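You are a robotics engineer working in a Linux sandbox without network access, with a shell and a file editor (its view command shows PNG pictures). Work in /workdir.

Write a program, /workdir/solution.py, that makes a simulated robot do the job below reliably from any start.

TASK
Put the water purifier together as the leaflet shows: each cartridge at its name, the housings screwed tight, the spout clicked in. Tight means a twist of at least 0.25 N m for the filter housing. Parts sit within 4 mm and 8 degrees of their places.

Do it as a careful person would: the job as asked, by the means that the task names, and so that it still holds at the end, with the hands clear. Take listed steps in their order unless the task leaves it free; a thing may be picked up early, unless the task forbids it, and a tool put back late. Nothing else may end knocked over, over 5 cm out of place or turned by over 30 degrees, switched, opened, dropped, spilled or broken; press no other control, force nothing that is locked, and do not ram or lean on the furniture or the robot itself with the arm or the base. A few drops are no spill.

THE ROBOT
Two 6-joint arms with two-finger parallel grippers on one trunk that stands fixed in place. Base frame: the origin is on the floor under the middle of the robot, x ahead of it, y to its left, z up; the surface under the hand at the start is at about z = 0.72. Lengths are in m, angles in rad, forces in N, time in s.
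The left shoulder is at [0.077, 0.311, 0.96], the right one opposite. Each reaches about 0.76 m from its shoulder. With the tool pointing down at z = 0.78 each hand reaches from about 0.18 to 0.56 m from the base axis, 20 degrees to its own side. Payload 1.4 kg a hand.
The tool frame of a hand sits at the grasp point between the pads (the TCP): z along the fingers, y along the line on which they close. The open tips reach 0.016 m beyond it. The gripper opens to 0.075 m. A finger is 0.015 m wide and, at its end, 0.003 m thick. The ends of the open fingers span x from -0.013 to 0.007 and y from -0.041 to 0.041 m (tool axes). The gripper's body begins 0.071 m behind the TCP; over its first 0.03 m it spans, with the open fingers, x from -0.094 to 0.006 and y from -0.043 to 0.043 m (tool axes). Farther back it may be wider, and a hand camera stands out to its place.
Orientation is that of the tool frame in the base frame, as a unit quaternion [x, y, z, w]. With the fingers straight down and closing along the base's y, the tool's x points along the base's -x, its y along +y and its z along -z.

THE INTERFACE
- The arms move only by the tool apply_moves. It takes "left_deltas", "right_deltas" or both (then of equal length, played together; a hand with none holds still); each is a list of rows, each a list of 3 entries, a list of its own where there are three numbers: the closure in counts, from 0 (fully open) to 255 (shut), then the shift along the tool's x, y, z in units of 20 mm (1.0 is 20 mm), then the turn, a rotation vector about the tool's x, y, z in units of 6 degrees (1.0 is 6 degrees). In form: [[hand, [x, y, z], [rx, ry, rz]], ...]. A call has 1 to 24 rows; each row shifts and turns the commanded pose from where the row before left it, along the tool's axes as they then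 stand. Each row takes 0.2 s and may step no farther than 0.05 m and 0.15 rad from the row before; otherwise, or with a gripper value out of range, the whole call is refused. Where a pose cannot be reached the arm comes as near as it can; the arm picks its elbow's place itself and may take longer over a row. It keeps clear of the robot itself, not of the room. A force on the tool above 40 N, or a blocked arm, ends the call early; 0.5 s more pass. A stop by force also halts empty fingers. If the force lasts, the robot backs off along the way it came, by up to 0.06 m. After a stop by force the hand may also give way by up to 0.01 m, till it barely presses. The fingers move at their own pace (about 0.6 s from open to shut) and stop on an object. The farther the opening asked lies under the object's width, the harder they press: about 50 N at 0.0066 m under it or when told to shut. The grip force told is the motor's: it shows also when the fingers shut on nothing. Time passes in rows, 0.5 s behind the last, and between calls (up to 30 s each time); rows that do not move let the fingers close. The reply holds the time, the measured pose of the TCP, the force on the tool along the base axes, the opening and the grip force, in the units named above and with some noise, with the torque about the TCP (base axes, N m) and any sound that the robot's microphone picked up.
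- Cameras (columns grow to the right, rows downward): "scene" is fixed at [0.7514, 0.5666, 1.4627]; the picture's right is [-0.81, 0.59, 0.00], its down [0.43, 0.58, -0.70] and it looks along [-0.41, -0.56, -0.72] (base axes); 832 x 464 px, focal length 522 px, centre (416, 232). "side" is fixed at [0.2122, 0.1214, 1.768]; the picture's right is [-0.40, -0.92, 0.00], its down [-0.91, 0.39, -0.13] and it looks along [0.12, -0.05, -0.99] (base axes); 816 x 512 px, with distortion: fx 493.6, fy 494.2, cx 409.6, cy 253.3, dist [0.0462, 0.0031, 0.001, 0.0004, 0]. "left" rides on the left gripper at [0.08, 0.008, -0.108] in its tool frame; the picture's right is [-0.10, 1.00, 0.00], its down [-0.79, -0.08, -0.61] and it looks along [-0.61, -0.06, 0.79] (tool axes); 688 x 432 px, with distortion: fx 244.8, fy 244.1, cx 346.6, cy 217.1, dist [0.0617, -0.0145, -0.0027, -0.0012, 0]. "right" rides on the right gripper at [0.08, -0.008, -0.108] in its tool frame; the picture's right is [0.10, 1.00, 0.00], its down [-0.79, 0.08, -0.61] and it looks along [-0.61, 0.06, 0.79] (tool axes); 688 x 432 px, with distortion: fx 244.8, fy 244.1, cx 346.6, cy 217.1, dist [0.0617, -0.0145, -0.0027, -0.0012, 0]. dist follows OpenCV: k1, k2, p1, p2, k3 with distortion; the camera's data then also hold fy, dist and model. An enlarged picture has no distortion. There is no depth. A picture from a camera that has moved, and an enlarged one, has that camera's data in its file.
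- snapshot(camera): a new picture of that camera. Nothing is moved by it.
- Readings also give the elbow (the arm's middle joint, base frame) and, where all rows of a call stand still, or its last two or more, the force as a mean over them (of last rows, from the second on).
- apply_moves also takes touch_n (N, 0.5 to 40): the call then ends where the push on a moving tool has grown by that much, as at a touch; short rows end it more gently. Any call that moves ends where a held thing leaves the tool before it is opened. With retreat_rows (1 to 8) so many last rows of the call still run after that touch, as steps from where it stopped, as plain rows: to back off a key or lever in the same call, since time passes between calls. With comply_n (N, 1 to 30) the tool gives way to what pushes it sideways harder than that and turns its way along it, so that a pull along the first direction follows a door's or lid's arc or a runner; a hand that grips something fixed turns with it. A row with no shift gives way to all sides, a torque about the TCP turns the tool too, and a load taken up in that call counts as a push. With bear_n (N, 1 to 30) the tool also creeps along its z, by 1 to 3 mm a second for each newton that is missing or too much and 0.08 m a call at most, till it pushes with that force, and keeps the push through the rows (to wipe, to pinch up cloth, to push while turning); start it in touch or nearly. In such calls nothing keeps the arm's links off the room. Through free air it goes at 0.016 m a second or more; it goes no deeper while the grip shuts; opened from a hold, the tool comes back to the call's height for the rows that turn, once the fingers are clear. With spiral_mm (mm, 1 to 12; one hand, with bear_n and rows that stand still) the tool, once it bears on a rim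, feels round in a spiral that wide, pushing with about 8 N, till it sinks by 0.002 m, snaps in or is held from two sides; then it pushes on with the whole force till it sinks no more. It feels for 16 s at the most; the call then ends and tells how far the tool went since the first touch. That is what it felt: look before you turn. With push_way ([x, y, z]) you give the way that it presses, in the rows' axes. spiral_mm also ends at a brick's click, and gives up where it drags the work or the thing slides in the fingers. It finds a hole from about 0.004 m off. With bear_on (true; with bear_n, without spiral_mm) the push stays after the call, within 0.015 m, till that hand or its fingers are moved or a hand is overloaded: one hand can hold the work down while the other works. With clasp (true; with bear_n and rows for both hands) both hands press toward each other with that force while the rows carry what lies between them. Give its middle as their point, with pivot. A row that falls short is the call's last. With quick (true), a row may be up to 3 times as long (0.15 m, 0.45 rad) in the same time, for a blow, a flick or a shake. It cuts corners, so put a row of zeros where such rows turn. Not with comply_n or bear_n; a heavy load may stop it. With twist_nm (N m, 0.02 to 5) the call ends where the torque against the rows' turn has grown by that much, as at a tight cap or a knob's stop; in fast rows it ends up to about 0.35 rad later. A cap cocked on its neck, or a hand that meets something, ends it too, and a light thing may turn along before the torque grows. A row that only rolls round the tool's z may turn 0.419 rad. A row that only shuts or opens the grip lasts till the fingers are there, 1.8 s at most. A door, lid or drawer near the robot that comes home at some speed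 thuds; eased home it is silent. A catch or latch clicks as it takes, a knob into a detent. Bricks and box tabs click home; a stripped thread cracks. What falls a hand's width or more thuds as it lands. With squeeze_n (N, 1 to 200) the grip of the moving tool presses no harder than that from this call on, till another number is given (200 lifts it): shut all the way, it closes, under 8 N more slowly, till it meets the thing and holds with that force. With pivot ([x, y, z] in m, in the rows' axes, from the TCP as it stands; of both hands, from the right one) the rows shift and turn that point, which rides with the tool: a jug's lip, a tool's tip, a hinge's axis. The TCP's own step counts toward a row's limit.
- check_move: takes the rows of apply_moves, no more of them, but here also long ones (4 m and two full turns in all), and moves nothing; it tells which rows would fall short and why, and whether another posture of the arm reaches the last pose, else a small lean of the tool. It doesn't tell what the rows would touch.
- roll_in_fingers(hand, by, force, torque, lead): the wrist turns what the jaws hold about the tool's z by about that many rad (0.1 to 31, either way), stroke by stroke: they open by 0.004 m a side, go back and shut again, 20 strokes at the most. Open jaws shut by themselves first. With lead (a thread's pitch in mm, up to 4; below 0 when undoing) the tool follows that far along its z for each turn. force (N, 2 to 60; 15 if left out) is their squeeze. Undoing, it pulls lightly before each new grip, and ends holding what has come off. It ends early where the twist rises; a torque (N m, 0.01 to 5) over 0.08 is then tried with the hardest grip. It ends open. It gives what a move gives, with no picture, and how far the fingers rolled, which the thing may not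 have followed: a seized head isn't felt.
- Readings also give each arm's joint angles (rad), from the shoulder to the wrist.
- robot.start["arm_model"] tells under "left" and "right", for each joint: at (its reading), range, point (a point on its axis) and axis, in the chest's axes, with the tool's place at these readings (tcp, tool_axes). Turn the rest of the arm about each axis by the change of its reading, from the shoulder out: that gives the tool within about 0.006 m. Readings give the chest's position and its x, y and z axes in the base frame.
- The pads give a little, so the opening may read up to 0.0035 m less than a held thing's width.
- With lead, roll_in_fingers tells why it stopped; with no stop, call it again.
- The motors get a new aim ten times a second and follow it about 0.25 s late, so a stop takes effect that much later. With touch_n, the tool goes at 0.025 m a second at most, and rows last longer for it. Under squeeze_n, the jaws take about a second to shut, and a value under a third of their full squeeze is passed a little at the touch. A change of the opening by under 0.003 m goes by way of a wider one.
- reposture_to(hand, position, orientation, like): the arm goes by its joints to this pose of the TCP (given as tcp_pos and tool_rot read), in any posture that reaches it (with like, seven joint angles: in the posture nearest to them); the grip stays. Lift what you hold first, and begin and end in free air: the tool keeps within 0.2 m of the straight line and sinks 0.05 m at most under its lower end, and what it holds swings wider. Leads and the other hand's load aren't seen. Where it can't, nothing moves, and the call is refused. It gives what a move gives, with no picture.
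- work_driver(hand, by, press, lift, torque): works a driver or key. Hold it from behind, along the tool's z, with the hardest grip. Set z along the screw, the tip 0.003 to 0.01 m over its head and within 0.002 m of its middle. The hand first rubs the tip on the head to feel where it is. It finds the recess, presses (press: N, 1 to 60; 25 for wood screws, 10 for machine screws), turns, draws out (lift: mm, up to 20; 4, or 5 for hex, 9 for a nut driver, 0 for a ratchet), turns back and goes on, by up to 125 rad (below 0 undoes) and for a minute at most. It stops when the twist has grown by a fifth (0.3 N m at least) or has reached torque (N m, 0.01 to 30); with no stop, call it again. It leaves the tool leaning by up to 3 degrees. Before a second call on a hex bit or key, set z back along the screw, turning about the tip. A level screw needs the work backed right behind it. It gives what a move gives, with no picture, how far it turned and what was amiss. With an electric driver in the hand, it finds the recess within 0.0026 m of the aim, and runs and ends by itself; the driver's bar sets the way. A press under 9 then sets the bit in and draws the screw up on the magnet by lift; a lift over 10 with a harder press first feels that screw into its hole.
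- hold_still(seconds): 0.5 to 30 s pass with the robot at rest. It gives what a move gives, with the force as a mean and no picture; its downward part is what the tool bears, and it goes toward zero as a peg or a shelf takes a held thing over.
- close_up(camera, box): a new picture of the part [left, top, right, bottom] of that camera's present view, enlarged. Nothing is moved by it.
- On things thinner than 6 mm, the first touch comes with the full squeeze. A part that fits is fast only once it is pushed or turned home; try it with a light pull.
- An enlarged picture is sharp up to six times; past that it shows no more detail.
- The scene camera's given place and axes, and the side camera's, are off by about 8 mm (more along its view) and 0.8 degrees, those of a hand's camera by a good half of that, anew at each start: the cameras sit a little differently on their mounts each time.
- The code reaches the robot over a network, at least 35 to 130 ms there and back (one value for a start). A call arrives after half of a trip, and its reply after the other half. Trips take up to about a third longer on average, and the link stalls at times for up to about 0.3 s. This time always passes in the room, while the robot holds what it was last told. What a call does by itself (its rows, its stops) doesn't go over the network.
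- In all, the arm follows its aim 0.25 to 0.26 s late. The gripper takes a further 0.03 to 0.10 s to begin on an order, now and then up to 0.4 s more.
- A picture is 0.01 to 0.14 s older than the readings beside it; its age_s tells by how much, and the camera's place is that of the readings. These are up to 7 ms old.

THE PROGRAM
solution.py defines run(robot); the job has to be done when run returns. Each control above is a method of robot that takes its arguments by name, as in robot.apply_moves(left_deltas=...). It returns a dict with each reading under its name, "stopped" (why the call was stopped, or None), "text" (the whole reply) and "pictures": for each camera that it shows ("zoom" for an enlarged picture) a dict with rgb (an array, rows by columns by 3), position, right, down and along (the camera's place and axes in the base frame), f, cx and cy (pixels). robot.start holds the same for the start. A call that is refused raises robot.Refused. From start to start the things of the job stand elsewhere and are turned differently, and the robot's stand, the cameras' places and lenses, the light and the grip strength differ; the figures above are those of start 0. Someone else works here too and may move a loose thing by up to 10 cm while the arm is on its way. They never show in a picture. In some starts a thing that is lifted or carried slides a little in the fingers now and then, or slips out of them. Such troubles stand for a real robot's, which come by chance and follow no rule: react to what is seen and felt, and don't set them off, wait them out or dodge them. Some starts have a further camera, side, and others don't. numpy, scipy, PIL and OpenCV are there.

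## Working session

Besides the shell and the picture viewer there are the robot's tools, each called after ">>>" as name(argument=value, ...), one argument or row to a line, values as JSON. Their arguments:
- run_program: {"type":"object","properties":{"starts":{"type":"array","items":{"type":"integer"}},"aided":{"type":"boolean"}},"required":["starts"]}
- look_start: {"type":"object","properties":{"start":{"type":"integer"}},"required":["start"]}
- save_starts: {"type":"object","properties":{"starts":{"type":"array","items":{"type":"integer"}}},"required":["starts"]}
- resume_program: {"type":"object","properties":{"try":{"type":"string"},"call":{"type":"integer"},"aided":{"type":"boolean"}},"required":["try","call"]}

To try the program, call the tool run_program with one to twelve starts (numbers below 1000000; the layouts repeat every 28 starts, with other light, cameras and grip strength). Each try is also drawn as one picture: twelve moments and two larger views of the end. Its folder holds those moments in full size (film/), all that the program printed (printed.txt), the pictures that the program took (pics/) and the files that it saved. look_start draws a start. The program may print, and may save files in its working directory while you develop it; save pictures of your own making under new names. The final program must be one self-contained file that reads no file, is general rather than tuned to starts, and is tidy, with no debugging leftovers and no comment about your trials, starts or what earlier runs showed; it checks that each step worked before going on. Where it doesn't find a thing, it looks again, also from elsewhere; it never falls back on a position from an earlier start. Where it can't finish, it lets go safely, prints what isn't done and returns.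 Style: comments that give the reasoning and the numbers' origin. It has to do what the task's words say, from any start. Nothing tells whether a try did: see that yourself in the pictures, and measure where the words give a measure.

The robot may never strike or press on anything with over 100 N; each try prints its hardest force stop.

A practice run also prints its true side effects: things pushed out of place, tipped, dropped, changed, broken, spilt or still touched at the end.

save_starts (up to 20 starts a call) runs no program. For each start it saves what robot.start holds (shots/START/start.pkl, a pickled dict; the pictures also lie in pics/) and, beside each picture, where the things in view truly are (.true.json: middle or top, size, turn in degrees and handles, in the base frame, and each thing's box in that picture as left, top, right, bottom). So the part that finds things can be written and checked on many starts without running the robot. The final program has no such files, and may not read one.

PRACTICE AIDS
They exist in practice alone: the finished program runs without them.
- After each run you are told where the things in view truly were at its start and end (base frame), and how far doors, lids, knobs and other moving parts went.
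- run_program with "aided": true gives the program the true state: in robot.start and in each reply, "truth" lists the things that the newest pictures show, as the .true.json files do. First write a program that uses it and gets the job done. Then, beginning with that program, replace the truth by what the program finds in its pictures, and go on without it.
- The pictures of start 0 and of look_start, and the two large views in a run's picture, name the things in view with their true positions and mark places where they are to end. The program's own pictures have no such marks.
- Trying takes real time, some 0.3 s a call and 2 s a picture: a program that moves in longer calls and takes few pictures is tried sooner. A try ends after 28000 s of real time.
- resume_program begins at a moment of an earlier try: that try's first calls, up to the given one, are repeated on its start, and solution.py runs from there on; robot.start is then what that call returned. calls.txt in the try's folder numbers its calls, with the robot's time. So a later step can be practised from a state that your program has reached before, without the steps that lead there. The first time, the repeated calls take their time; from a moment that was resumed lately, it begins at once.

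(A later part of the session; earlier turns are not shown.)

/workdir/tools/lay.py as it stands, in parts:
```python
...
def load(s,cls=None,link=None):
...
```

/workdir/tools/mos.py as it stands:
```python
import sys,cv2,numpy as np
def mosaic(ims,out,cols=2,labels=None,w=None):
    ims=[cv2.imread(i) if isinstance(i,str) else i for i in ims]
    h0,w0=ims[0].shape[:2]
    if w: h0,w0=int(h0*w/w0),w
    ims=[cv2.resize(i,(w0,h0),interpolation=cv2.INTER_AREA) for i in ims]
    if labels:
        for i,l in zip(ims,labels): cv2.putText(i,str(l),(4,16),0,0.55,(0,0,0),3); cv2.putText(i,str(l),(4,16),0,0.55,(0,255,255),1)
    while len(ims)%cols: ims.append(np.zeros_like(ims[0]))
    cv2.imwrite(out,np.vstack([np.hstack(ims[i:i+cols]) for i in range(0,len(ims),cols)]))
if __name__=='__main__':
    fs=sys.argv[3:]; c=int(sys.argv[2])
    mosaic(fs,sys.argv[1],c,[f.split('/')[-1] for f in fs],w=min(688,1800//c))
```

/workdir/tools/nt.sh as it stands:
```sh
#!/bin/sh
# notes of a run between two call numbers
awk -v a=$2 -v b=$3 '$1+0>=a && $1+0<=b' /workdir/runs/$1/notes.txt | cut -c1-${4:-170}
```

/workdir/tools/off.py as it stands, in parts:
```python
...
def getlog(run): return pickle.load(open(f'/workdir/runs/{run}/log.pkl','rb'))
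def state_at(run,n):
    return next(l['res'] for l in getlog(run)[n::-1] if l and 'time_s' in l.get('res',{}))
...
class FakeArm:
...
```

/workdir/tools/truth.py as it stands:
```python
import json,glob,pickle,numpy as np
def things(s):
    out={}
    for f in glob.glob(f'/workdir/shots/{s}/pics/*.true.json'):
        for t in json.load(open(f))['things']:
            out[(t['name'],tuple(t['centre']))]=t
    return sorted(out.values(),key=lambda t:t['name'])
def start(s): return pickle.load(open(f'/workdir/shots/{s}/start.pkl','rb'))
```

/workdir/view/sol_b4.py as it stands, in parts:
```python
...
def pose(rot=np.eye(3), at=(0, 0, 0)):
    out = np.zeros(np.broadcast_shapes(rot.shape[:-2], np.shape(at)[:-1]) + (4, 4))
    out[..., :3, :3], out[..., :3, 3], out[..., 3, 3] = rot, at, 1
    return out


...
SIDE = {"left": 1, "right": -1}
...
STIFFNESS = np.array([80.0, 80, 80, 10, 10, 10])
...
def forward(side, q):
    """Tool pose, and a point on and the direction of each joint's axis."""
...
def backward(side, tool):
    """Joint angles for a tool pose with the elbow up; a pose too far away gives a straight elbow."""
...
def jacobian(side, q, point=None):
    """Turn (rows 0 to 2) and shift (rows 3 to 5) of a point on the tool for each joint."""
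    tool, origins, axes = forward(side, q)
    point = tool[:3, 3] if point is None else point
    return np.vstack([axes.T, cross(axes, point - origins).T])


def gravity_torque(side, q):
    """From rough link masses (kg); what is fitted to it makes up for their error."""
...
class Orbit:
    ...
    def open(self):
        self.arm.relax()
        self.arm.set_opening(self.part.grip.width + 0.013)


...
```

View /workdir/runs/028_start12/film.png

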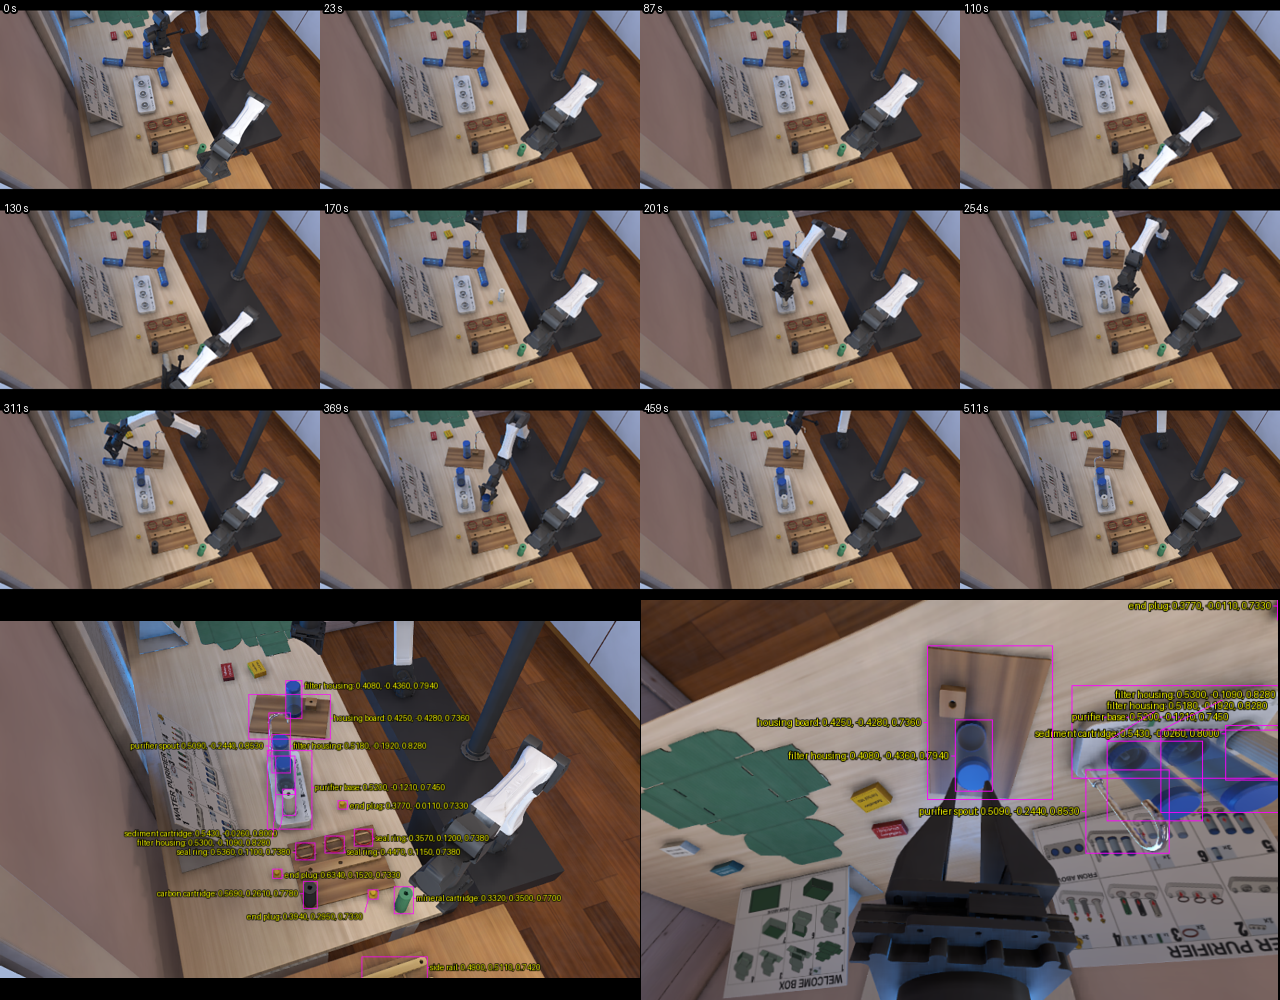

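```bash
cd /workdir; tools/nt.sh 028_start0 155 300 150 | grep -vE "surprise|observe (end|seal|sed|carb|min)" | cut -c1-125 | head -120
```

```text
155 observe base (1 62)
155 observe housing (0.83 297)
155 SITS housing [-0.485 -0.378  0.339] [0.123 0.036]
155 SITS housing [-0.485 -0.378  0.339] [0.123 0.036]
155 wall 581 robot 410
155 ===== spout 348.1
155 PLAN spout 1.063 right 20 True [0.441 0.012 0.752] 1 0
155 travel right 1 2 1 [ 0.288 -0.348  0.95 ]
158 observe spout (0.6 198)
158 examine spout ((0.6033 1 1 176)) 1 [ 0.32  -0.351  0.85 ] [-0.018 -0.014  1.   ]
158 observe spout (0.84 233)
158 examine spout ((0.8377 1 1 -94)) 1 [ 0.32 -0.35  0.85] [-0.023 -0.003  1.   ]
158 observe spout (0.84 233)
162 settle [-0.   1.4 -1. ] -> [-0.005 -0.643 -0.185] [-0.51  -0.084 -0.154] 2
163 gripped spout 0.0078 50.2
164 travel right 1 2 1 [0.44  0.008 0.942]
167 observe base (0.95 40)
168 held spout (0.76 200 1.5 [-7.5  1.8  8.3  0.2  1.   0.3])
177 settle [-3.9 -3.5 -5.8] -> [ 1.6 -2.2 -0.7] [-0.053 -0.024 -0.317] 8
178 held spout (0.77 198 2.2 [ 2.4 25.1 -2.4  1.3 -0.4 -2. ])
178 observe base (0.92 47)
178 ALIGN spout [ 0.8 -2.4  4.5] [0.1 1.4] 2
188 settle [ 0.8 -2.4  1.5] -> [-3.1  3.8 -2. ] [-0.095  0.036  0.446] 10
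189 held spout (0.79 168 2.1 [ 0.5 -6.3 -0.3 -0.3 -0.4  0.2])
189 observe base (0.92 65)
189 ALIGN spout [-1.   2.8  1. ] [-0.101 -0.273] 2
201 settle [-1.   2.8 -2. ] -> [ 0.488 -0.305 -0.681] [-0.11  -0.082 -0.233] 12
202 held spout (0.77 197 2 [ 1.2  3.5 -1.6  0.3 -0.  -0.1])
202 observe base (0.94 64)
202 ALIGN spout [-0.4  0.6  2.5] [-0.09   0.264] 2
208 settle [-0.429  0.591 -0.533] -> [-0.7  1.1  0.8] [-0.355 -0.203  0.218] 6
209 held spout (0.78 200 2.2 [-0.7 -4.   0.7 -0.5  0.3  0.5])
209 observe base (0.95 72)
209 ALIGN spout [0.2 0.4 3.2] [-0.233  0.212] 2
210 PUSH spout 0.008 [-0.  -2.8 -2.3] [6.3 4.7 3.4]
223 settle [-3.7  1.7 -2.5] -> [0.744 0.78  0.451] [ 0.085 -0.092  0.108] 12
224 held spout (0.77 198 2.5 [-0.1  4.   0.2 -0.2 -0.1 -0.4])
224 observe base (0.92 72)
224 ALIGN spout [-0.4  1.7  3.9] [0.068 0.102] 2
231 settle [-0.4  1.7  0.9] -> [-1.5  1.7  0.7] [-0.399 -0.009  0.06 ] 7
232 held spout (0.78 200 2.2 [-0.6 -3.8  0.7  0.2 -0.   0.1])
232 observe base (0.94 72)
232 ALIGN spout [-0.4  0.5  3.5] [-0.059  0.201] 2
243 settle [-0.351  0.476  0.49 ] -> [ 0.3 -0.4 -1.2] [-0.306 -0.089 -0.09 ] 11
244 held spout (0.78 199 2.3 [ 0.1  6.2 -0.2  0.7  0.2 -0.4])
244 observe base (0.97 56)
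244 ALIGN spout [-0.6 -0.6  2. ] [0.025 0.613] 2
252 settle [-0.6 -0.6 -1. ] -> [ 0.273 -0.55  -0.632] [-0.246  0.16  -0.188] 8
253 held spout (0.81 208 2.1 [ 0.6 -4.7 -0.8 -0.8 -0.1  0.3])
253 observe base (0.96 70)
253 ALIGN spout [0.2 0.7 2.4] [ 0.081 -0.021] 2
265 settle [ 0.17   0.662 -0.628] -> [-1.4  0.6 -1.5] [-0.015 -0.018  0.022] 12
266 held spout (0.79 204 2.7 [ 0.   7.   0.2  0.5 -0.1 -0.5])
266 observe base (0.95 62)
266 ALIGN spout [-0.5 -0.5  2. ] [0.01  0.376] 2
267 settle [-0.518 -0.52  -0.951] -> [ 0.044 -0.009 -0.822] [-0.335 -0.056  0.006] 1
268 held spout (0.78 203 2.6 [ 0.786 -0.119 -0.952 -0.037 -0.062 -0.047])
268 observe base (0.94 64)
268 ALIGN spout [-0.1 -0.1  2. ] [-0.081  0.358] 2
269 PUSH spout 0.008 [  1.9  -1.4 -11.1] [7.2 5.9 1.5]
270 PUSH spout 0.0189 [  1.1  -1.  -17.7] [7.4 4.1 1.7]
271 SOUND (heard: snap)
271 PUSH spout 0.001 [-2.   0.7 -4.1] [-3.4 -3.5  2.3]
275 observe base (0.68 52)
275 observe spout (0.58 126)
275 examine spout ((0.5831 1 0 -12)) 1 [0.436 0.016 0.872] [-0. -0.  1.]
275 travel right 1 1 1 [ 0.3 -0.4  1. ]
276 travel left 1 1 1 [0.3 0.  1. ]
279 observe base (0.74 159)
279 observe spout (0.76 238)
279 examine spout ((0.7601 1 0 -13)) 1 [0.437 0.016 0.872] [-0.  0.  1.]
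279 SITS spout [ 2.4 -3.2 -2.3] [0.487 0.131]
279 travel left 1 1 1 [0.3 0.4 1. ]
281 travel right 1 1 1 [ 0.4 -0.1  1. ]
283 observe base (1 51)
283 observe spout (0.8 127)
283 SITS spout [-3.6 -1.5 -5.6] [1.9 0.2]
283 PLAN spout 1.373 right 25 True [0.437 0.016 0.752] 1 0
283 travel right 1 1 1 [ 0.432 -0.017  0.964]
286 observe spout (0.73 116)
286 examine spout ((0.7291 1 0 -150)) 1 [0.436 0.017 0.866] [0.019 0.028 0.999]
286 observe spout (0.77 164)
286 examine spout ((0.7696 1 0 -15)) 1 [0.438 0.015 0.866] [0.03  0.015 0.999]
286 observe spout (0.65 145)
289 settle [ 1.1 -1.6 -2.4] -> [ 0.6 -1.  -1. ] [0.371 0.141 0.049] 1
290 gripped spout 0.008 49.7
291 SOUND (heard: pop)
291 travel right 1 1 1 [0.437 0.013 0.941]
294 observe base (0.76 45)
295 held spout (0.8 207 2.6 [ -3.5 -21.3   5.2   0.2   0.8   2.5])
```

```bash
cd /workdir; cat > tools/pul.py <<'E'
import sys; sys.argv=sys.argv[:]; exec(open('/workdir/tools/off.py').read())
run,a,b,h=sys.argv[1],int(sys.argv[2]),int(sys.argv[3]),sys.argv[4]
L=getlog(run); st=state_at(run,a-1); q0=FakeArm(st,h).q; side=SIDE[h]
np.set_printoptions(precision=1,suppress=True,linewidth=200,formatter={'float':lambda x:'%5.1f'%x})
for l in L[a:b+1]:
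    if l['name']=='close_up': print(l['n'],'pic'); continue
    r=l['res']; q=FakeArm(r,h).q
    rows=l['args'].get(h+'_deltas')
    if rows:
        T=forward(side,q0)[0]; aims=[]
        for c,s,t in rows: T=T@pose(rotation(np.array(t)*math.radians(6)) if 'rotation' in globals() else cv2.Rodrigues(np.array(t)*math.radians(6))[0],np.array(s)*.02); aims.append(backward(side,T))
        big=(aims[0]-aims[-1]) if l['args'].get('quick') else aims[-1]-q0
        tip=''
        if r.get('truth'):
            T_=r['truth']; T_=[t for v in T_.values() for t in v] if isinstance(T_,dict) else T_
        print(l['n'],'P' if l['args'].get('quick') else 'F%d'%len(rows),big*1e3,'->',(q-q0)*1e3)
    q0=q
E
python3 tools/pul.py 028_start0 169 210 right; python3 tools/pul.py 028_start10 200 232 right
```

```text
169 F5 [ 21.9 -86.7 175.7 -156.9  28.2  30.4] -> [ 15.1 -37.4 154.7 -123.5  13.9  23.1]
170 P [ -0.9 -70.3  -8.5 -36.5 -39.1 -34.4] -> [ -1.1 -22.4   5.1 -12.2  -7.0  -7.0]
171 P [  0.2  56.8 -36.2  47.0   0.5 -30.3] -> [ -0.9   9.2  -4.8  12.1   0.3  -3.0]
172 P [  0.0  -0.1   0.2 -37.8  38.3   0.1] -> [  0.3   0.2  -0.2  -3.4   4.9  -0.0]
173 P [  0.0   0.1  -0.1 -35.5 -31.6  -0.1] -> [ -1.1  -0.2   2.6  -3.1  -3.3   0.2]
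174 P [  0.0  -0.1   0.1 -34.3  35.2   0.2] -> [ -2.2  -1.5   5.1  -1.2   2.1  -0.0]
175 P [  0.0  -0.0  -0.0 -37.9  -0.2   0.0] -> [ -0.1   0.6  -0.7  -2.0   0.0   0.0]
176 P [  0.0  -0.0   0.0 -37.7  -0.2   0.0] -> [ -0.4   0.3  -0.4  -0.6   0.1  -0.1]
177 P [  0.0  -0.0   0.0 -38.2  -0.2   0.0] -> [  0.0   0.5  -1.6   0.2  -0.0   0.0]
178 pic
179 P [  0.0   0.1  -0.1 -41.1 -36.3   0.0] -> [  2.2  -1.0   3.6  -1.8  -6.1   0.0]
180 P [  0.0  -0.0   0.0 -43.7  -0.2   0.2] -> [  0.1   0.8  -1.4  -1.8  -0.0   0.0]
181 P [  0.0   0.0  -0.1 -42.2 -29.8   0.0] -> [  0.6   0.1  -0.6  -0.8  -2.6  -0.2]
182 P [  0.0  -0.1   0.1  -0.2  34.9   0.0] -> [ -0.6  -0.7   0.4  -0.1   6.5   0.2]
183 P [ -0.0   0.1  -0.1   0.2 -32.5  -0.0] -> [ -0.2  -0.0   1.3  -0.8  -6.9  -0.1]
184 P [  0.0  -0.1   0.1  -0.2  31.0   0.0] -> [  1.2   2.0  10.9   3.5   2.3   1.0]
185 F5 [-14.4 -61.2  77.0 -65.4 -29.0  -0.2] -> [ -6.8 -23.6  46.3 -34.9 -13.0  -1.0]
186 P [  1.1 -58.7  -8.4 -49.8  -0.1  -0.9] -> [  4.2  -3.9   1.8 -24.2   1.6   1.1]
187 P [ -0.0   0.0   0.0  47.1   0.1   0.0] -> [  2.5   0.0   0.7   2.6   0.5  -0.1]
188 P [ -0.0   0.0  -0.0  51.4   0.2  -0.0] -> [  0.2  -0.1  -0.4   7.8  -0.1   0.1]
189 pic
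190 P [ -0.0  -0.1   0.1  45.3  39.9  -0.0] -> [ -1.3  -0.4   0.4   6.6  11.8  -0.0]
191 P [-18.4  52.0 -40.6  49.8 -36.2 -32.3] -> [ -1.7   5.5 -14.4   6.9  -8.1  -1.0]
192 P [  0.0  -0.0   0.1  -0.1  29.5   0.0] -> [  0.9   0.0  -1.1  -0.1   1.4  -0.1]
193 P [ -0.0  -0.0   0.1  43.7  29.6  -0.0] -> [  0.1   0.1  -0.2   1.8  -0.0  -0.0]
194 P [  0.0  -0.1   0.1  -0.2  30.9   0.0] -> [  0.5  -0.2   0.9  -0.0   3.8   0.0]
195 P [  0.0   0.1  -0.1   0.2 -29.3  -0.0] -> [  0.1   0.2  -0.7   0.2  -0.0   0.0]
196 P [ -0.0   0.1  -0.1   0.2 -31.4  -0.0] -> [ -0.8  -0.0  -0.1  -0.1  -4.7  -0.1]
197 P [ -0.0  -0.1   0.1  -0.2  29.7   0.0] -> [ -0.5  -0.1  -0.1  -0.1  -0.5   0.1]
198 P [  0.0  -0.1   0.1  -0.2  33.3   0.0] -> [  0.9  -0.0   0.0   0.0   1.4  -0.1]
199 P [ -0.0  -0.1   0.1  -0.2  33.2   0.0] -> [ -1.2  -0.2   1.5  -1.3   3.7   0.1]
200 P [ -0.0   0.0  -0.1   0.2 -28.7  -0.0] -> [  0.6   0.4  -1.7   1.0   0.5  -0.2]
201 P [  0.0   0.1  -0.1   0.2 -31.9  -0.0] -> [ -1.2   0.1   0.0   0.0  -4.3   0.1]
202 pic
203 P [  0.0  -0.1   0.1  -0.2  32.6   0.0] -> [  1.8   0.6  -1.7   0.6   6.1   0.1]
204 P [ -0.0   0.0  -0.1  43.2 -30.7   0.1] -> [  0.6  -0.7   1.7   1.4  -0.2  -0.0]
205 P [  0.0   0.1  -0.1 -38.0 -33.7  -0.0] -> [ -0.7   1.5   0.2   1.9  -5.8  -0.1]
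206 P [  0.0  -0.1   0.1 -45.3  29.1   0.3] -> [ -1.4  -1.2   7.8  -9.1   3.8   0.0]
207 P [-20.6 -61.8 -31.9  46.6 -38.9 -34.1] -> [ -0.1  -0.4  -9.9  10.4  -9.0  -2.0]
208 P [  0.0  -0.1   0.2 -38.5  33.5   0.2] -> [  2.3   0.3  -3.6   0.3   6.9   0.1]
209 pic
210 F6 [-10.2 -36.6  67.1 -70.5 -21.2 -17.8] -> [ -5.7 -15.9  49.4 -34.6  -1.8  -2.0]
200 P [ -0.1 -61.7  35.2 -40.7  34.1  26.9] -> [  1.5  -5.7  24.8  -8.8   3.1   5.0]
201 F5 [  0.0  -0.3 -17.5  15.2   0.0   0.0] -> [ -1.5  -4.5 -28.0  12.7  -2.1   0.0]
202 P [  0.1  61.0  30.5 -40.1  -0.1   0.0] -> [ -0.4  15.8   3.7  -5.6   0.1  -0.0]
203 P [  0.0 -67.1   0.4  -0.2  -0.1   0.0] -> [  0.2  -7.7   6.9   7.3  -0.1   0.0]
204 P [  0.0 -57.5 -41.4 -40.9  -0.1   0.0] -> [ -2.5  -6.9 -14.4  -0.6  -0.2   0.0]
205 P [ -0.0  49.6  39.4 -48.9   0.0  -0.0] -> [ -0.7   3.4  31.4 -10.4   0.2  -2.0]
206 F5 [  0.0  -0.1  -9.0  -0.1  -0.0   0.0] -> [ -0.2   0.3  -5.3  -0.6   0.1   2.0]
207 P [  0.0  -0.5 -35.4  -0.5  -0.0   0.0] -> [  0.6   1.7   3.8  -2.7  -0.2   0.0]
208 P [  0.0  -0.2 -40.6  28.7  -0.0   0.0] -> [ -0.1   1.8  -2.6   7.0   0.1  -0.0]
209 P [  0.0 -56.0 -50.3   2.4  -0.1   0.0] -> [ -0.8  -0.2  -0.5  -0.5   0.2  -2.1]
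210 P [  0.1 -61.1 -51.7   0.7  -0.3   0.1] -> [  0.5 -17.8  14.6   1.9  -0.2   2.0]
211 pic
212 F4 [ -0.4 -113.0 159.1 -132.0 -20.7   1.3] -> [  1.7 -73.6 145.5 -119.2  -3.2   0.0]
213 P [ -0.4  50.8 -52.1  -1.9  -0.2  -0.4] -> [  0.8   0.4  16.0  -2.0   1.7   0.1]
214 F5 [ -0.0  36.2 -28.4  -1.4  -0.0  -0.0] -> [  0.1  11.1 -28.0  -5.7   0.0  -0.0]
215 P [  0.2 -50.5 -56.9  29.8   0.0  -0.0] -> [  0.4   1.5  -5.6   2.5   0.5  -0.1]
216 P [  0.0 -58.0   0.3  29.6  -0.0   0.0] -> [ -1.3   0.5  -1.0   0.9  -0.2   0.1]
217 P [  0.0 -64.2   0.0   0.0  -0.1   0.0] -> [  0.5  -2.3  10.1   0.3  -0.2   0.0]
218 P [  0.0 -63.5 -62.8   1.7  -0.1   0.0] -> [ -1.9  -9.2  -0.6   0.8   0.3  -0.1]
219 P [  0.0  -0.0   0.0 -41.6  32.8  -0.0] -> [  0.5  -1.1   7.2  -1.1   0.1  -0.0]
220 P [  0.0  -0.0   0.0 -49.5  34.3   0.0] -> [  0.7   0.6  -1.3  -9.8   0.8   0.1]
221 P [ -0.0   0.0  -0.0  31.2   0.0   0.0] -> [  0.5  -0.7   3.0   2.5  -0.2   0.0]
222 P [  0.0  -0.0   0.0 -41.1  34.4   0.0] -> [  1.1   0.8  -2.9  -1.7   2.3  -0.1]
223 P [ -0.0   0.0  -0.0  30.1 -29.2   0.1] -> [  0.2  -0.2   0.7   0.4  -2.1   0.0]
224 pic
225 F5 [  0.0  59.5 -61.9  54.5   0.1  -0.0] -> [  0.9  32.8 -38.0  35.8   0.3  -0.1]
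226 P [ -0.1 -64.9 -52.9  -2.6  -0.2   0.1] -> [ -0.6  -5.8  -5.8   3.4  -0.4   0.1]
227 P [  0.0   0.0  -0.0 -41.4 -28.7   0.0] -> [  0.2   0.9   1.0  -6.9  -0.0   0.0]
228 P [ -0.0   0.0  -0.0  33.7 -30.1   0.0] -> [ -0.3  -0.6   7.2  -1.4   0.1  -0.0]
229 P [  0.0  -0.4 -60.7  41.3  -0.0   0.0] -> [  0.1   0.2 -15.7  12.3  -0.0   0.0]
230 P [ -0.0   0.0  -0.0   0.1 -31.7  -0.0] -> [  1.2  -0.1   1.8  -0.2  -0.8  -0.1]
231 P [  0.0   0.0  -0.0 -35.3 -31.6  -0.0] -> [  0.2  -1.0   2.7  -5.3  -2.1   0.0]
232 P [ -0.0  -0.0   0.0  32.5  33.5  -0.1] -> [ -0.2   1.1  -2.6   7.4   0.1  -0.0]
```

```bash
cd /workdir; cat > tools/pul.py <<'E'
import sys; exec(open('/workdir/tools/off.py').read())
from scipy.spatial.transform import Rotation as Rot
def history(run,h):
    "per moving call: n, kind, q before, aims, q after, reply"
    L=getlog(run); side=SIDE[h]; T=None; q0=None; out=[]
    for l in L:
        if not l or 'res' not in l or 'time_s' not in l['res']: continue
        r=l['res']; q=FakeArm(r,h).q; a=l.get('args',{})
        if T is None: T=forward(side,q)[0]
        if l['name']=='reposture_to' and a['hand']==h: T=pose(Rot.from_quat(a['orientation']).as_matrix(),np.array(a['position'])); out.append((l['n'],'R',q0,np.array([backward(side,T)]),q,r))
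        rows=a.get(h+'_deltas')
        if rows:
            aims=[]
            for c,s,t in rows: T=T@pose(Rot.from_rotvec(np.array(t)*math.radians(6)).as_matrix(),np.array(s)*.02); aims.append(backward(side,T))
            out.append((l['n'],'P' if a.get('quick') else 'F',q0,np.array(aims),q,r))
            if r.get('stopped'): T=forward(side,q)[0]
        q0=q
    return out
if __name__=='__main__' and len(sys.argv)==5:
    run,a,b,h=sys.argv[1],int(sys.argv[2]),int(sys.argv[3]),sys.argv[4]
    np.set_printoptions(precision=1,suppress=True,linewidth=200,formatter={'float':lambda x:'%5.1f'%x})
    for n,k,q0,aims,q,r in history(run,h):
        if a<=n<=b: print(n,k,((aims[0] if k=='P' else aims[-1])-q0)[:5]*1e3,'moved',(q-q0)[:5]*1e3,'lag',(aims[-1]-q)[:5]*1e3)
    print(q,gravity_torque(SIDE[h],q))
E
python3 tools/pul.py 028_start0 164 190 right; python3 tools/pul.py 028_start10 196 222 right
```

```text
164 F [ 10.7 -80.6 -178.7 243.5   6.3] moved [  7.4 -59.1 -154.6 224.5   3.8] lag [  3.3 -21.5 -24.1  19.0   2.5]
165 F [854.1 1048.2 -1400.4 474.1 -172.8] moved [843.2 1031.0 -1396.2 464.7 -193.9] lag [ 10.9  17.1  -4.2   9.5  21.2]
166 R [ -0.0  -0.0   0.0  -0.0   0.0] moved [ -1.3   0.6  -4.4   1.4   0.1] lag [  1.3  -0.6   4.4  -1.4  -0.1]
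169 F [ 23.3 -86.8 178.8 -157.6  28.2] moved [ 15.1 -37.4 154.7 -123.5  13.9] lag [  8.2 -49.3  24.1 -34.1  14.3]
170 P [  0.3 -82.6   0.5 -46.9 -39.2] moved [ -1.1 -22.4   5.1 -12.2  -7.0] lag [  1.3  14.5  -4.6   6.0   5.5]
171 P [  0.3  58.5 -37.0  46.4   0.6] moved [ -0.9   9.2  -4.8  12.1   0.3] lag [  1.2  -7.1   3.1 -12.2   0.3]
172 P [  0.3  -2.8   0.5 -43.2  40.8] moved [  0.3   0.2  -0.2  -3.4   4.9] lag [ -0.1  -3.1   0.7  -2.4  -2.6]
173 P [  0.3  -2.8   0.5 -39.8 -31.6] moved [ -1.1  -0.2   2.6  -3.1  -3.3] lag [  1.3  -2.7  -2.1  -0.9   3.2]
174 P [  0.3  -2.8   0.5 -37.7  36.9] moved [ -2.2  -1.5   5.1  -1.2   2.1] lag [  2.5  -1.3  -4.6  -2.5  -0.5]
175 P [  0.3  -2.8   0.5 -43.0   0.6] moved [ -0.1   0.6  -0.7  -2.0   0.0] lag [  0.4  -3.5   1.2  -3.1   0.5]
176 P [  0.3  -2.8   0.5 -41.6   0.6] moved [ -0.4   0.3  -0.4  -0.6   0.1] lag [  0.7  -3.1   0.9  -3.3   0.4]
177 P [  0.3  -2.8   0.5 -41.7   0.6] moved [  0.0   0.5  -1.6   0.2  -0.0] lag [  0.2  -3.4   2.1  -3.7   0.6]
179 P [  0.3  -2.8   0.5 -45.6 -39.0] moved [  2.2  -1.0   3.6  -1.8  -6.1] lag [ -1.9  -1.8  -3.1  -2.4   3.2]
180 P [  0.3  -2.8   0.5 -48.4   0.6] moved [  0.1   0.8  -1.4  -1.8  -0.0] lag [  0.2  -3.6   1.9  -3.0   0.6]
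181 P [  0.3  -2.8   0.5 -45.7 -29.4] moved [  0.6   0.1  -0.6  -0.8  -2.6] lag [ -0.4  -3.0   1.2  -2.6   2.7]
182 P [  0.3  -2.8   0.5  -2.9  36.4] moved [ -0.6  -0.7   0.4  -0.1   6.5] lag [  0.8  -2.2   0.1  -2.8  -5.1]
183 P [  0.3  -2.8   0.5  -2.9 -34.3] moved [ -0.2  -0.0   1.3  -0.8  -6.9] lag [  0.4  -2.8  -0.8  -2.1   5.2]
184 P [  0.3  -2.8   0.5  -2.9  32.7] moved [  1.2   2.0  10.9   3.5   2.3] lag [ -0.9  -4.8 -10.4  -6.3  -0.6]
185 F [-15.3 -67.0  69.1 -73.4 -29.8] moved [ -6.8 -23.6  46.3 -34.9 -13.0] lag [ -8.4 -43.4  22.8 -38.5 -16.7]
186 P [  0.3 -70.2   0.4 -62.7   0.6] moved [  4.2  -3.9   1.8 -24.2   1.6] lag [ -4.0  -3.2  -1.4  15.6  -1.0]
187 P [  0.3  -3.8   0.4  47.9   0.6] moved [  2.5   0.0   0.7   2.6   0.5] lag [ -2.3  -3.8  -0.3  -1.8   0.1]
188 P [  0.3  -3.8   0.4  51.1   0.6] moved [  0.2  -0.1  -0.4   7.8  -0.1] lag [  0.1  -3.7   0.8  -8.1   0.6]
190 P [  0.3  -3.8   0.4  42.8  45.1] moved [ -1.3  -0.4   0.4   6.6  11.8] lag [  1.6  -3.4  -0.0  -9.3  -6.4]
[  0.6   0.6   1.3   0.7   1.2  -0.6] [  0.0   9.7   5.4   0.6   0.1   0.0]
198 F [ 17.1 -106.0 174.2 -148.8  21.1] moved [  8.2 -64.4 152.2 -118.2   3.3] lag [  8.9 -41.5  22.0 -30.6  17.8]
199 P [  1.1  -2.6  -2.4 -51.6  -0.2] moved [ -1.8   0.5   3.1  -9.2  -3.0] lag [  2.9  -3.2  -5.5   4.3   2.9]
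200 P [  1.1 -67.0  34.2 -42.5  35.8] moved [  1.5  -5.7  24.8  -8.8   3.1] lag [ -0.5   0.2 -25.4   6.7  -1.7]
201 F [ -0.5   0.2 -43.4  22.2  -1.7] moved [ -1.5  -4.5 -28.0  12.7  -2.1] lag [  1.1   4.7 -15.4   9.5   0.4]
202 P [  1.1  59.6  34.4 -44.9  -0.2] moved [ -0.4  15.8   3.7  -5.6   0.1] lag [  1.5 -16.2  -1.7   1.6  -0.3]
203 P [  1.1 -74.5  -1.4  -0.1  -0.2] moved [  0.2  -7.7   6.9   7.3  -0.1] lag [  0.9   0.1  -8.2  -7.4  -0.1]
204 P [  1.1 -65.7 -37.0 -49.7  -0.2] moved [ -2.5  -6.9 -14.4  -0.6  -0.2] lag [  3.5   2.5  11.1  -4.3  -0.0]
205 P [  1.1  48.8  42.9 -53.5  -0.2] moved [ -0.7   3.4  31.4 -10.4   0.2] lag [  1.7  -4.4 -27.8   5.8  -0.4]
206 F [  1.7  -4.4 -37.0   5.9  -0.4] moved [ -0.2   0.3  -5.3  -0.6   0.1] lag [  1.9  -4.7 -31.7   6.5  -0.4]
207 P [  1.1  -2.6 -42.7  -0.1  -0.2] moved [  0.6   1.7   3.8  -2.7  -0.2] lag [  0.5  -4.3 -10.2   2.6   0.0]
208 P [  1.1  -2.6 -47.4  31.2  -0.2] moved [ -0.1   1.8  -2.6   7.0   0.1] lag [  1.2  -4.4  -3.8  -4.8  -0.2]
209 P [  1.1 -62.9 -52.1  -0.1  -0.2] moved [ -0.8  -0.2  -0.5  -0.5   0.2] lag [  1.9  -4.4  -5.9   0.4  -0.4]
210 P [  1.1 -66.2 -56.7  -0.1  -0.2] moved [  0.5 -17.8  14.6   1.9  -0.2] lag [  0.6  13.3 -20.9  -2.1   0.0]
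212 F [  0.2 -103.2 146.2 -138.5 -20.8] moved [  1.7 -73.6 145.5 -119.2  -3.2] lag [ -1.5 -29.6   0.7 -19.4 -17.6]
213 P [  1.1  54.6 -61.9  -0.3  -0.2] moved [  0.8   0.4  16.0  -2.0   1.7] lag [  0.3   1.9 -22.4   1.6  -1.9]
214 F [  0.3  39.1 -53.3   1.7  -1.9] moved [  0.1  11.1 -28.0  -5.7   0.0] lag [  0.2  28.1 -25.2   7.4  -1.9]
215 P [  1.1 -54.1 -60.6  31.9  -0.2] moved [  0.4   1.5  -5.6   2.5   0.5] lag [  0.6  -4.9   1.1   0.2  -0.6]
216 P [  1.1 -62.1  -2.1  31.2  -0.2] moved [ -1.3   0.5  -1.0   0.9  -0.2] lag [  2.4  -4.7  -1.1   0.5   0.0]
217 P [  1.1 -68.7  -2.1  -0.3  -0.2] moved [  0.5  -2.3  10.1   0.3  -0.2] lag [  0.5  -2.2 -12.2  -0.7   0.0]
218 P [  1.1 -68.3 -65.8  -0.3  -0.2] moved [ -1.9  -9.2  -0.6   0.8   0.3] lag [  3.0   5.9  -5.7  -1.2  -0.5]
219 P [  1.1  -1.5  -2.1 -43.4  33.5] moved [  0.5  -1.1   7.2  -1.1   0.1] lag [  0.5  -0.5  -9.3  -0.8   0.6]
220 P [  1.1  -1.5  -2.1 -53.9  35.0] moved [  0.7   0.6  -1.3  -9.8   0.8] lag [  0.4  -2.2  -0.8   5.4  -0.2]
221 P [  1.1  -1.5  -2.1  32.1  -0.2] moved [  0.5  -0.7   3.0   2.5  -0.2] lag [  0.6  -0.8  -5.1  -1.6   0.0]
222 P [  1.1  -1.5  -2.1 -42.6  34.8] moved [  1.1   0.8  -2.9  -1.7   2.3] lag [ -0.0  -2.3   0.8   0.1  -1.9]
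[ -0.4   0.1   1.6   1.3   1.5   0.1] [  0.0   5.6   4.9   0.1   0.0  -0.0]
```

```bash
cd /workdir; cat > tools/pul2.py <<'E'
import sys; A=sys.argv[1:]; sys.argv=sys.argv[:1]; exec(open('/workdir/tools/pul.py').read())
run,a,b,h=A[0],int(A[1]),int(A[2]),A[3]
np.set_printoptions(precision=1,suppress=True,linewidth=200,formatter={'float':lambda x:'%5.1f'%x})
t0=0
for n,k,q0,aims,q,r in history(run,h):
    tau=-jacobian(SIDE[h],q).T@np.r_[r[h+'_torque'],r[h+'_wrist_force']]
    if a<=n<=b: print(n,k,'%.1f'%(r['time_s']-t0),'moved',(q-q0)[:4]*1e3,'lag',(aims[-1]-q)[:4]*1e3,'tau/K',(tau/STIFFNESS)[:4]*1e3, r[h+'_joint angles'][1:5:2],r[h+'_tcp_pos'])
    t0=r['time_s']
E
python3 tools/pul2.py 028_start0 169 188 right; python3 tools/pul2.py 028_start10 205 222 right
```

```text
169 F 2.0 moved [ 15.1 -37.4 154.7 -123.5] lag [  8.2 -49.3  24.1 -34.1] tau/K [ -0.9   6.5  30.4 251.3] [0.791, 0.944] [0.4481, 0.0347, 0.9263]
170 P 1.0 moved [ -1.1 -22.4   5.1 -12.2] lag [  1.3  14.5  -4.6   6.0] tau/K [  2.4   7.2   8.9  49.8] [0.768, 0.949] [0.4499, 0.0367, 0.9365]
171 P 1.0 moved [ -0.9   9.2  -4.8  12.1] lag [  1.2  -7.1   3.1 -12.2] tau/K [  3.2  -0.4   1.6  16.8] [0.777, 0.944] [0.4488, 0.0349, 0.9327]
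172 P 1.0 moved [  0.3   0.2  -0.2  -3.4] lag [ -0.1  -3.1   0.7  -2.4] tau/K [ -5.1  12.9  20.8 130.9] [0.777, 0.944] [0.4499, 0.035, 0.9328]
173 P 1.0 moved [ -1.1  -0.2   2.6  -3.1] lag [  1.3  -2.7  -2.1  -0.9] tau/K [  4.6  12.2  22.3 151.4] [0.777, 0.946] [0.4499, 0.0351, 0.9323]
174 P 0.9 moved [ -2.2  -1.5   5.1  -1.2] lag [  2.5  -1.3  -4.6  -2.5] tau/K [ -4.8  -8.2 -11.1 -63.6] [0.775, 0.951] [0.4503, 0.0335, 0.9315]
175 P 1.0 moved [ -0.1   0.6  -0.7  -2.0] lag [  0.4  -3.5   1.2  -3.1] tau/K [ -1.3  -2.6  -2.1  -5.2] [0.777, 0.951] [0.4508, 0.0338, 0.9316]
176 P 1.0 moved [ -0.4   0.3  -0.4  -0.6] lag [  0.7  -3.1   0.9  -3.3] tau/K [  3.2   2.4   7.0  53.2] [0.777, 0.951] [0.4512, 0.0338, 0.9316]
177 P 1.0 moved [  0.0   0.5  -1.6   0.2] lag [  0.2  -3.4   2.1  -3.7] tau/K [  6.5   8.3  13.1  81.3] [0.777, 0.949] [0.4514, 0.034, 0.9318]
179 P 1.4 moved [  2.2  -1.0   3.6  -1.8] lag [ -1.9  -1.8  -3.1  -2.4] tau/K [  1.7 -12.5 -14.4 -72.6] [0.777, 0.953] [0.4497, 0.0354, 0.9314]
180 P 1.0 moved [  0.1   0.8  -1.4  -1.8] lag [  0.2  -3.6   1.9  -3.0] tau/K [ -9.1  -8.9 -10.0 -51.2] [0.777, 0.951] [0.4502, 0.0359, 0.9315]
181 P 0.9 moved [  0.6   0.1  -0.6  -0.8] lag [ -0.4  -3.0   1.2  -2.6] tau/K [ -8.4  -3.4  -1.7  -0.3] [0.777, 0.951] [0.4501, 0.0367, 0.9317]
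182 P 1.0 moved [ -0.6  -0.7   0.4  -0.1] lag [  0.8  -2.2   0.1  -2.8] tau/K [  0.7  -9.9 -11.6 -59.9] [0.777, 0.951] [0.4508, 0.0356, 0.9319]
183 P 1.0 moved [ -0.2  -0.0   1.3  -0.8] lag [  0.4  -2.8  -0.8  -2.1] tau/K [ -7.4  -8.3  -9.4 -45.9] [0.777, 0.953] [0.4501, 0.0364, 0.9316]
184 P 1.0 moved [  1.2   2.0  10.9   3.5] lag [ -0.9  -4.8 -10.4  -6.3] tau/K [  6.9   9.0  18.5 126.9] [0.778, 0.963] [0.4474, 0.0344, 0.927]
185 F 1.5 moved [ -6.8 -23.6  46.3 -34.9] lag [ -8.4 -43.4  22.8 -38.5] tau/K [ -3.0   1.6  13.7 115.7] [0.754, 1.009] [0.4473, 0.0326, 0.9264]
186 P 1.1 moved [  4.2  -3.9   1.8 -24.2] lag [ -4.0  -3.2  -1.4  15.6] tau/K [  1.3   6.5   5.9  25.3] [0.75, 1.011] [0.4502, 0.0376, 0.9292]
187 P 1.0 moved [  2.5   0.0   0.7   2.6] lag [ -2.3  -3.8  -0.3  -1.8] tau/K [ -3.4 -11.9 -18.2 -105.2] [0.75, 1.012] [0.4489, 0.038, 0.9288]
188 P 1.0 moved [  0.2  -0.1  -0.4   7.8] lag [  0.1  -3.7   0.8  -8.1] tau/K [ -1.7  -6.8  -8.3 -40.5] [0.75, 1.011] [0.4474, 0.0369, 0.9285]
205 P 1.0 moved [ -0.7   3.4  31.4 -10.4] lag [  1.7  -4.4 -27.8   5.8] tau/K [-10.1 -22.1 -25.6 -153.2] [0.927, 0.714] [0.4934, 0.0435, 0.9288]
206 F 1.7 moved [ -0.2   0.3  -5.3  -0.6] lag [  1.9  -4.7 -31.7   6.5] tau/K [  3.8 -24.0 -26.7 -157.4] [0.927, 0.709] [0.4944, 0.0442, 0.9304]
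207 P 1.0 moved [  0.6   1.7   3.8  -2.7] lag [  0.5  -4.3 -10.2   2.6] tau/K [  1.2 -12.0 -13.8 -81.4] [0.929, 0.712] [0.4939, 0.0443, 0.9285]
208 P 1.1 moved [ -0.1   1.8  -2.6   7.0] lag [  1.2  -4.4  -3.8  -4.8] tau/K [ -0.5  33.1  34.8 191.0] [0.93, 0.709] [0.493, 0.0435, 0.9278]
209 P 1.0 moved [ -0.8  -0.2  -0.5  -0.5] lag [  1.9  -4.4  -5.9   0.4] tau/K [ -0.5  28.7  36.1 226.9] [0.93, 0.709] [0.4936, 0.0432, 0.9281]
210 P 1.1 moved [  0.5 -17.8  14.6   1.9] lag [  0.6  13.3 -20.9  -2.1] tau/K [  6.9   7.8  19.1 160.4] [0.913, 0.724] [0.4912, 0.0419, 0.9328]
212 F 2.0 moved [  1.7 -73.6 145.5 -119.2] lag [ -1.5 -29.6   0.7 -19.4] tau/K [  0.6   9.7  26.2 202.7] [0.838, 0.869] [0.4911, 0.0437, 0.9334]
213 P 1.2 moved [  0.8   0.4  16.0  -2.0] lag [  0.3   1.9 -22.4   1.6] tau/K [ -0.3  17.2  26.8 169.5] [0.84, 0.885] [0.4886, 0.042, 0.9281]
214 F 1.7 moved [  0.1  11.1 -28.0  -5.7] lag [  0.2  28.1 -25.2   7.4] tau/K [  4.6 -23.8 -35.4 -224.0] [0.85, 0.857] [0.494, 0.0462, 0.932]
215 P 1.1 moved [  0.4   1.5  -5.6   2.5] lag [  0.6  -4.9   1.1   0.2] tau/K [  3.3   3.0  12.7 107.6] [0.852, 0.852] [0.4944, 0.0466, 0.9329]
216 P 1.0 moved [ -1.3   0.5  -1.0   0.9] lag [  2.4  -4.7  -1.1   0.5] tau/K [ -0.0  12.2  20.5 139.7] [0.852, 0.85] [0.4947, 0.046, 0.9329]
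217 P 1.0 moved [  0.5  -2.3  10.1   0.3] lag [  0.5  -2.2 -12.2  -0.7] tau/K [ -1.6   5.5   9.7  64.6] [0.85, 0.86] [0.4928, 0.045, 0.9307]
218 P 1.1 moved [ -1.9  -9.2  -0.6   0.8] lag [  3.0   5.9  -5.7  -1.2] tau/K [  1.9  10.1  15.8 102.8] [0.84, 0.86] [0.4938, 0.0443, 0.9357]
219 P 1.0 moved [  0.5  -1.1   7.2  -1.1] lag [  0.5  -0.5  -9.3  -0.8] tau/K [ -2.9  -8.5 -14.1 -93.1] [0.84, 0.867] [0.4926, 0.0437, 0.934]
220 P 1.1 moved [  0.7   0.6  -1.3  -9.8] lag [  0.4  -2.2  -0.8   5.4] tau/K [ -2.6   3.9  10.5  83.4] [0.84, 0.866] [0.4945, 0.0455, 0.9349]
221 P 1.1 moved [  0.5  -0.7   3.0   2.5] lag [  0.6  -0.8  -5.1  -1.6] tau/K [ -3.3 -21.1 -25.0 -138.3] [0.84, 0.869] [0.4933, 0.045, 0.9341]
222 P 1.1 moved [  1.1   0.8  -2.9  -1.7] lag [ -0.0  -2.3   0.8   0.1] tau/K [  0.5  10.4  15.6 100.3] [0.841, 0.866] [0.4939, 0.0457, 0.9348]
```

```bash
cd /workdir; python3 - <<'E'
import pickle,numpy as np
L=pickle.load(open('runs/028_start0/log.pkl','rb')); last=None
for l in L:
    T=l.get('res',{}).get('truth') or []
    if isinstance(T,dict): T=[t for v in T.values() for t in v]
    b=[(t['centre'],t['yaw']) for t in T if t['name']=='purifier base'][:1]
    if b and b!=last:
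        last=b; r=l['res']; print(l['n'],l['name'],b,r.get('right_tcp_pos'),r.get('right_wrist_force'),{k:v for k,v in l.get('args',{}).items() if 'deltas' not in k})
E
grep -nE "^(27[0-9]|28[0-9]) .*(surprise|observe)" runs/028_start0/notes.txt | cut -c1-100;  tools/nt.sh 028_start0 465 552 130 | grep -vE "observe (end|seal|sed|carb|min)|settle" | head -60
```

```text
0 start [([0.357, -0.06, 0.745], 26.0)] [0.3174, -0.1145, 0.952] [0.2, -0.3, 1.3] {}
62 apply_moves [([0.356, -0.06, 0.745], 26.0)] [0.4107, -0.0069, 0.8731] [1.2, 1.7, 11.5] {}
89 apply_moves [([0.357, -0.06, 0.745], 26.0)] [0.4101, -0.0096, 0.8642] [-6.0, -6.6, -0.6] {}
90 apply_moves [([0.356, -0.06, 0.745], 26.0)] [0.4091, -0.0084, 0.8658] [7.5, 4.0, 2.5] {}
91 apply_moves [([0.357, -0.06, 0.745], 26.0)] [0.4086, -0.0023, 0.8689] [7.4, 5.4, 1.3] {}
100 apply_moves [([0.356, -0.06, 0.745], 26.0)] [0.4083, -0.0089, 0.867] [4.5, 3.2, 2.7] {}
101 apply_moves [([0.357, -0.06, 0.745], 26.0)] [0.4087, -0.0014, 0.8702] [5.5, 4.3, 1.6] {}
102 apply_moves [([0.356, -0.06, 0.745], 26.0)] [0.4087, -0.0017, 0.8697] [0.8, -0.3, 1.0] {}
108 apply_moves [([0.357, -0.06, 0.745], 26.0)] [0.4161, -0.0046, 0.8742] [4.0, 3.3, -1.1] {'squeeze_n': 30}
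110 apply_moves [([0.356, -0.06, 0.745], 26.0)] [0.4086, -0.009, 0.8679] [5.2, 4.3, 2.0] {}
111 apply_moves [([0.357, -0.06, 0.745], 26.0)] [0.4087, -0.0016, 0.8709] [1.7, 1.9, 1.6] {}
120 apply_moves [([0.356, -0.06, 0.745], 26.0)] [0.4091, -0.0102, 0.8667] [-0.1, -0.2, -0.4] {}
125 apply_moves [([0.357, -0.06, 0.745], 26.0)] [0.4106, -0.0045, 0.8718] [-5.6, -4.0, -0.9] {'squeeze_n': 200}
130 apply_moves [([0.354, -0.058, 0.745], 25.0)] [0.4117, -0.0026, 0.8715] [-7.8, -7.6, -1.9] {}
131 apply_moves [([0.353, -0.056, 0.745], 24.0)] [0.4138, -0.0036, 0.8733] [2.1, 3.8, 0.2] {}
134 apply_moves [([0.353, -0.057, 0.745], 23.0)] [0.4118, -0.0034, 0.873] [-4.6, -7.2, -1.9] {}
135 apply_moves [([0.35, -0.053, 0.745], 21.0)] [0.4108, -0.0027, 0.8712] [-7.6, -6.4, -0.4] {}
136 apply_moves [([0.349, -0.053, 0.745], 21.0)] [0.41, -0.0022, 0.8717] [-4.7, -2.8, -0.1] {}
145 apply_moves [([0.35, -0.053, 0.745], 21.0)] [0.4139, -0.0046, 0.8744] [0.7, 2.0, -0.2] {'squeeze_n': 45}
146 apply_moves [([0.348, -0.05, 0.745], 19.0)] [0.4115, -0.003, 0.8723] [-7.6, -6.8, -0.3] {}
147 apply_moves [([0.348, -0.049, 0.745], 18.0)] [0.4141, -0.0042, 0.8745] [-4.3, -3.9, -6.4] {}
152 apply_moves [([0.349, -0.049, 0.745], 18.0)] [0.4117, -0.0014, 0.9435] [-0.6, -0.4, -3.1] {}
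274 apply_moves [([0.349, -0.049, 0.745], 19.0)] [0.4402, 0.0065, 0.973] [0.4, 1.5, -2.0] {}
291 apply_moves [([0.349, -0.049, 0.745], 18.0)] [0.4505, 0.0363, 0.9445] [-6.9, -5.8, -3.6] {}
351:275 observe base (0.68 52)
352:275   surprise 11.4 shift [-0.4  1.5 -3.5]
353:275 observe spout (0.58 126)
357:279 observe base (0.74 159)
358:279   surprise 3.9 shift [ 0.1 -2.  -0.8]
359:279 observe spout (0.76 238)
364:283 observe base (1 51)
365:283   surprise 6 shift [ 0.2  0.4 -1.5]
366:283 observe spout (0.8 127)
367:283   surprise 6.4 shift [-4.3 -6.1 -2.3]
371:286 observe spout (0.73 116)
373:286 observe spout (0.77 164)
375:286 observe spout (0.65 145)
376:286   surprise 4.1 shift [0.6 5.4 0.5]
465 TROUBLE the spout does not go in
466 PLAN spout 1.49 right 25 True [0.439 0.014 0.752] 1 0
466 travel right 1 1 1 [0.438 0.011 0.942]
469 observe base None
469 travel right 1 2 1 [ 0.3 -0.4  1. ]
470 travel left 1 1 1 [0.3 0.1 1. ]
472 observe base (0.99 268)
472   surprise 2.5 shift [0.2 0.4 1.6]
472 travel left 1 1 1 [0.3 0.4 1. ]
473 travel right 1 2 1 [0.438 0.011 0.942]
476 held spout (0.83 76 3.4 [-2.6 15.2  4.5  1.3  0.7 -3.8])
483 held spout (0.93 93 2.3 [ 2.7 -6.2 -3.8 -0.6 -0.8  3.7])
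483 observe base (1 20)
483   surprise 0.9 shift [ 0.3 -0.6 -1.4]
483 ALIGN spout [2.4 1.9 0.9] [-0.39  -0.321] 2
496 held spout (0.94 101 2.4 [ 0.4 -2.6 -0.6 -0.2 -0.1  0. ])
496 observe base (1 27)
496   surprise 0.9 shift [-0.1 -1.1 -0.2]
496 ALIGN spout [1.1 0.5 4.3] [-0.191 -0.26 ] 2
499 held spout (0.96 94 2.4 [ 0.094 -0.119 -0.243 -0.011  0.003  0.458])
499 observe base (1 26)
499   surprise 0.8 shift [-0.1 -0.2 -1.1]
499 ALIGN spout [ 0.1 -0.   3.6] [-0.053 -0.138] 2
500 PUSH spout 0.008 [-2.4 -2.5 -4.5] [2.3 1.8 9.5]
501 PUSH spout 0.0189 [ 0.4  4.1 -5.6] [ 0.4  2.2 12.6]
502 PUSH spout 0.0189 [ 3.4  4.  -6.7] [ 1.5  0.9 16.6]
510 held spout (0.85 17 4.1 [-0.2 78.5 -1.  12.7  0.6  2.4])
510 observe base (1 19)
510   surprise 0.5 shift [ 1.7  0.4 -0. ]
510 ALIGN spout [-5.  -9.3 -4.7] [2.3 3.9] 2
519 held spout (0.79 19 1.3 [ 5.8 -9.2 -9.8 -1.3 -0.2  0.8])
519 observe base (0.95 18)
519   surprise 1.1 shift [-0.7 -1.3 -0.1]
519 ALIGN spout [-0.2  1.8  1.4] [-0.624 -0.305] 2
526 held spout (0.87 20 3.4 [  7.2  -4.7 -11.7  -1.5  -0.7   0.9])
526 observe base None
527 observe base None
527 TROUBLE the base is not where it was
528 PLAN spout 2.053 right 25 True [0.44  0.013 0.752] 1 0
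528 travel right 1 2 1 [0.437 0.011 0.941]
531 observe base None
531 travel right 1 2 1 [ 0.3 -0.4  1. ]
532 travel left 1 1 1 [0.3 0.1 1. ]
534 observe base (0.99 264)
534   surprise 1.8 shift [-1.   1.4  1.3]
534 travel left 1 1 1 [0.3 0.4 1. ]
535 travel right 1 2 1 [0.437 0.011 0.941]
538 held spout (0.9 27 1.5 [-7.6 11.7 11.6  2.2  0.9 -1.3])
549 held spout (1 16 1.9 [-2.6 12.1  5.1  3.1 -0.3 -1.8])
549 observe base None
550 observe base None
550 TROUBLE the base is not where it was
551 PLAN spout 2.141 right 25 True [0.44  0.013 0.752] 1 0
551 travel right 1 2 1 [0.439 0.01  0.941]
```

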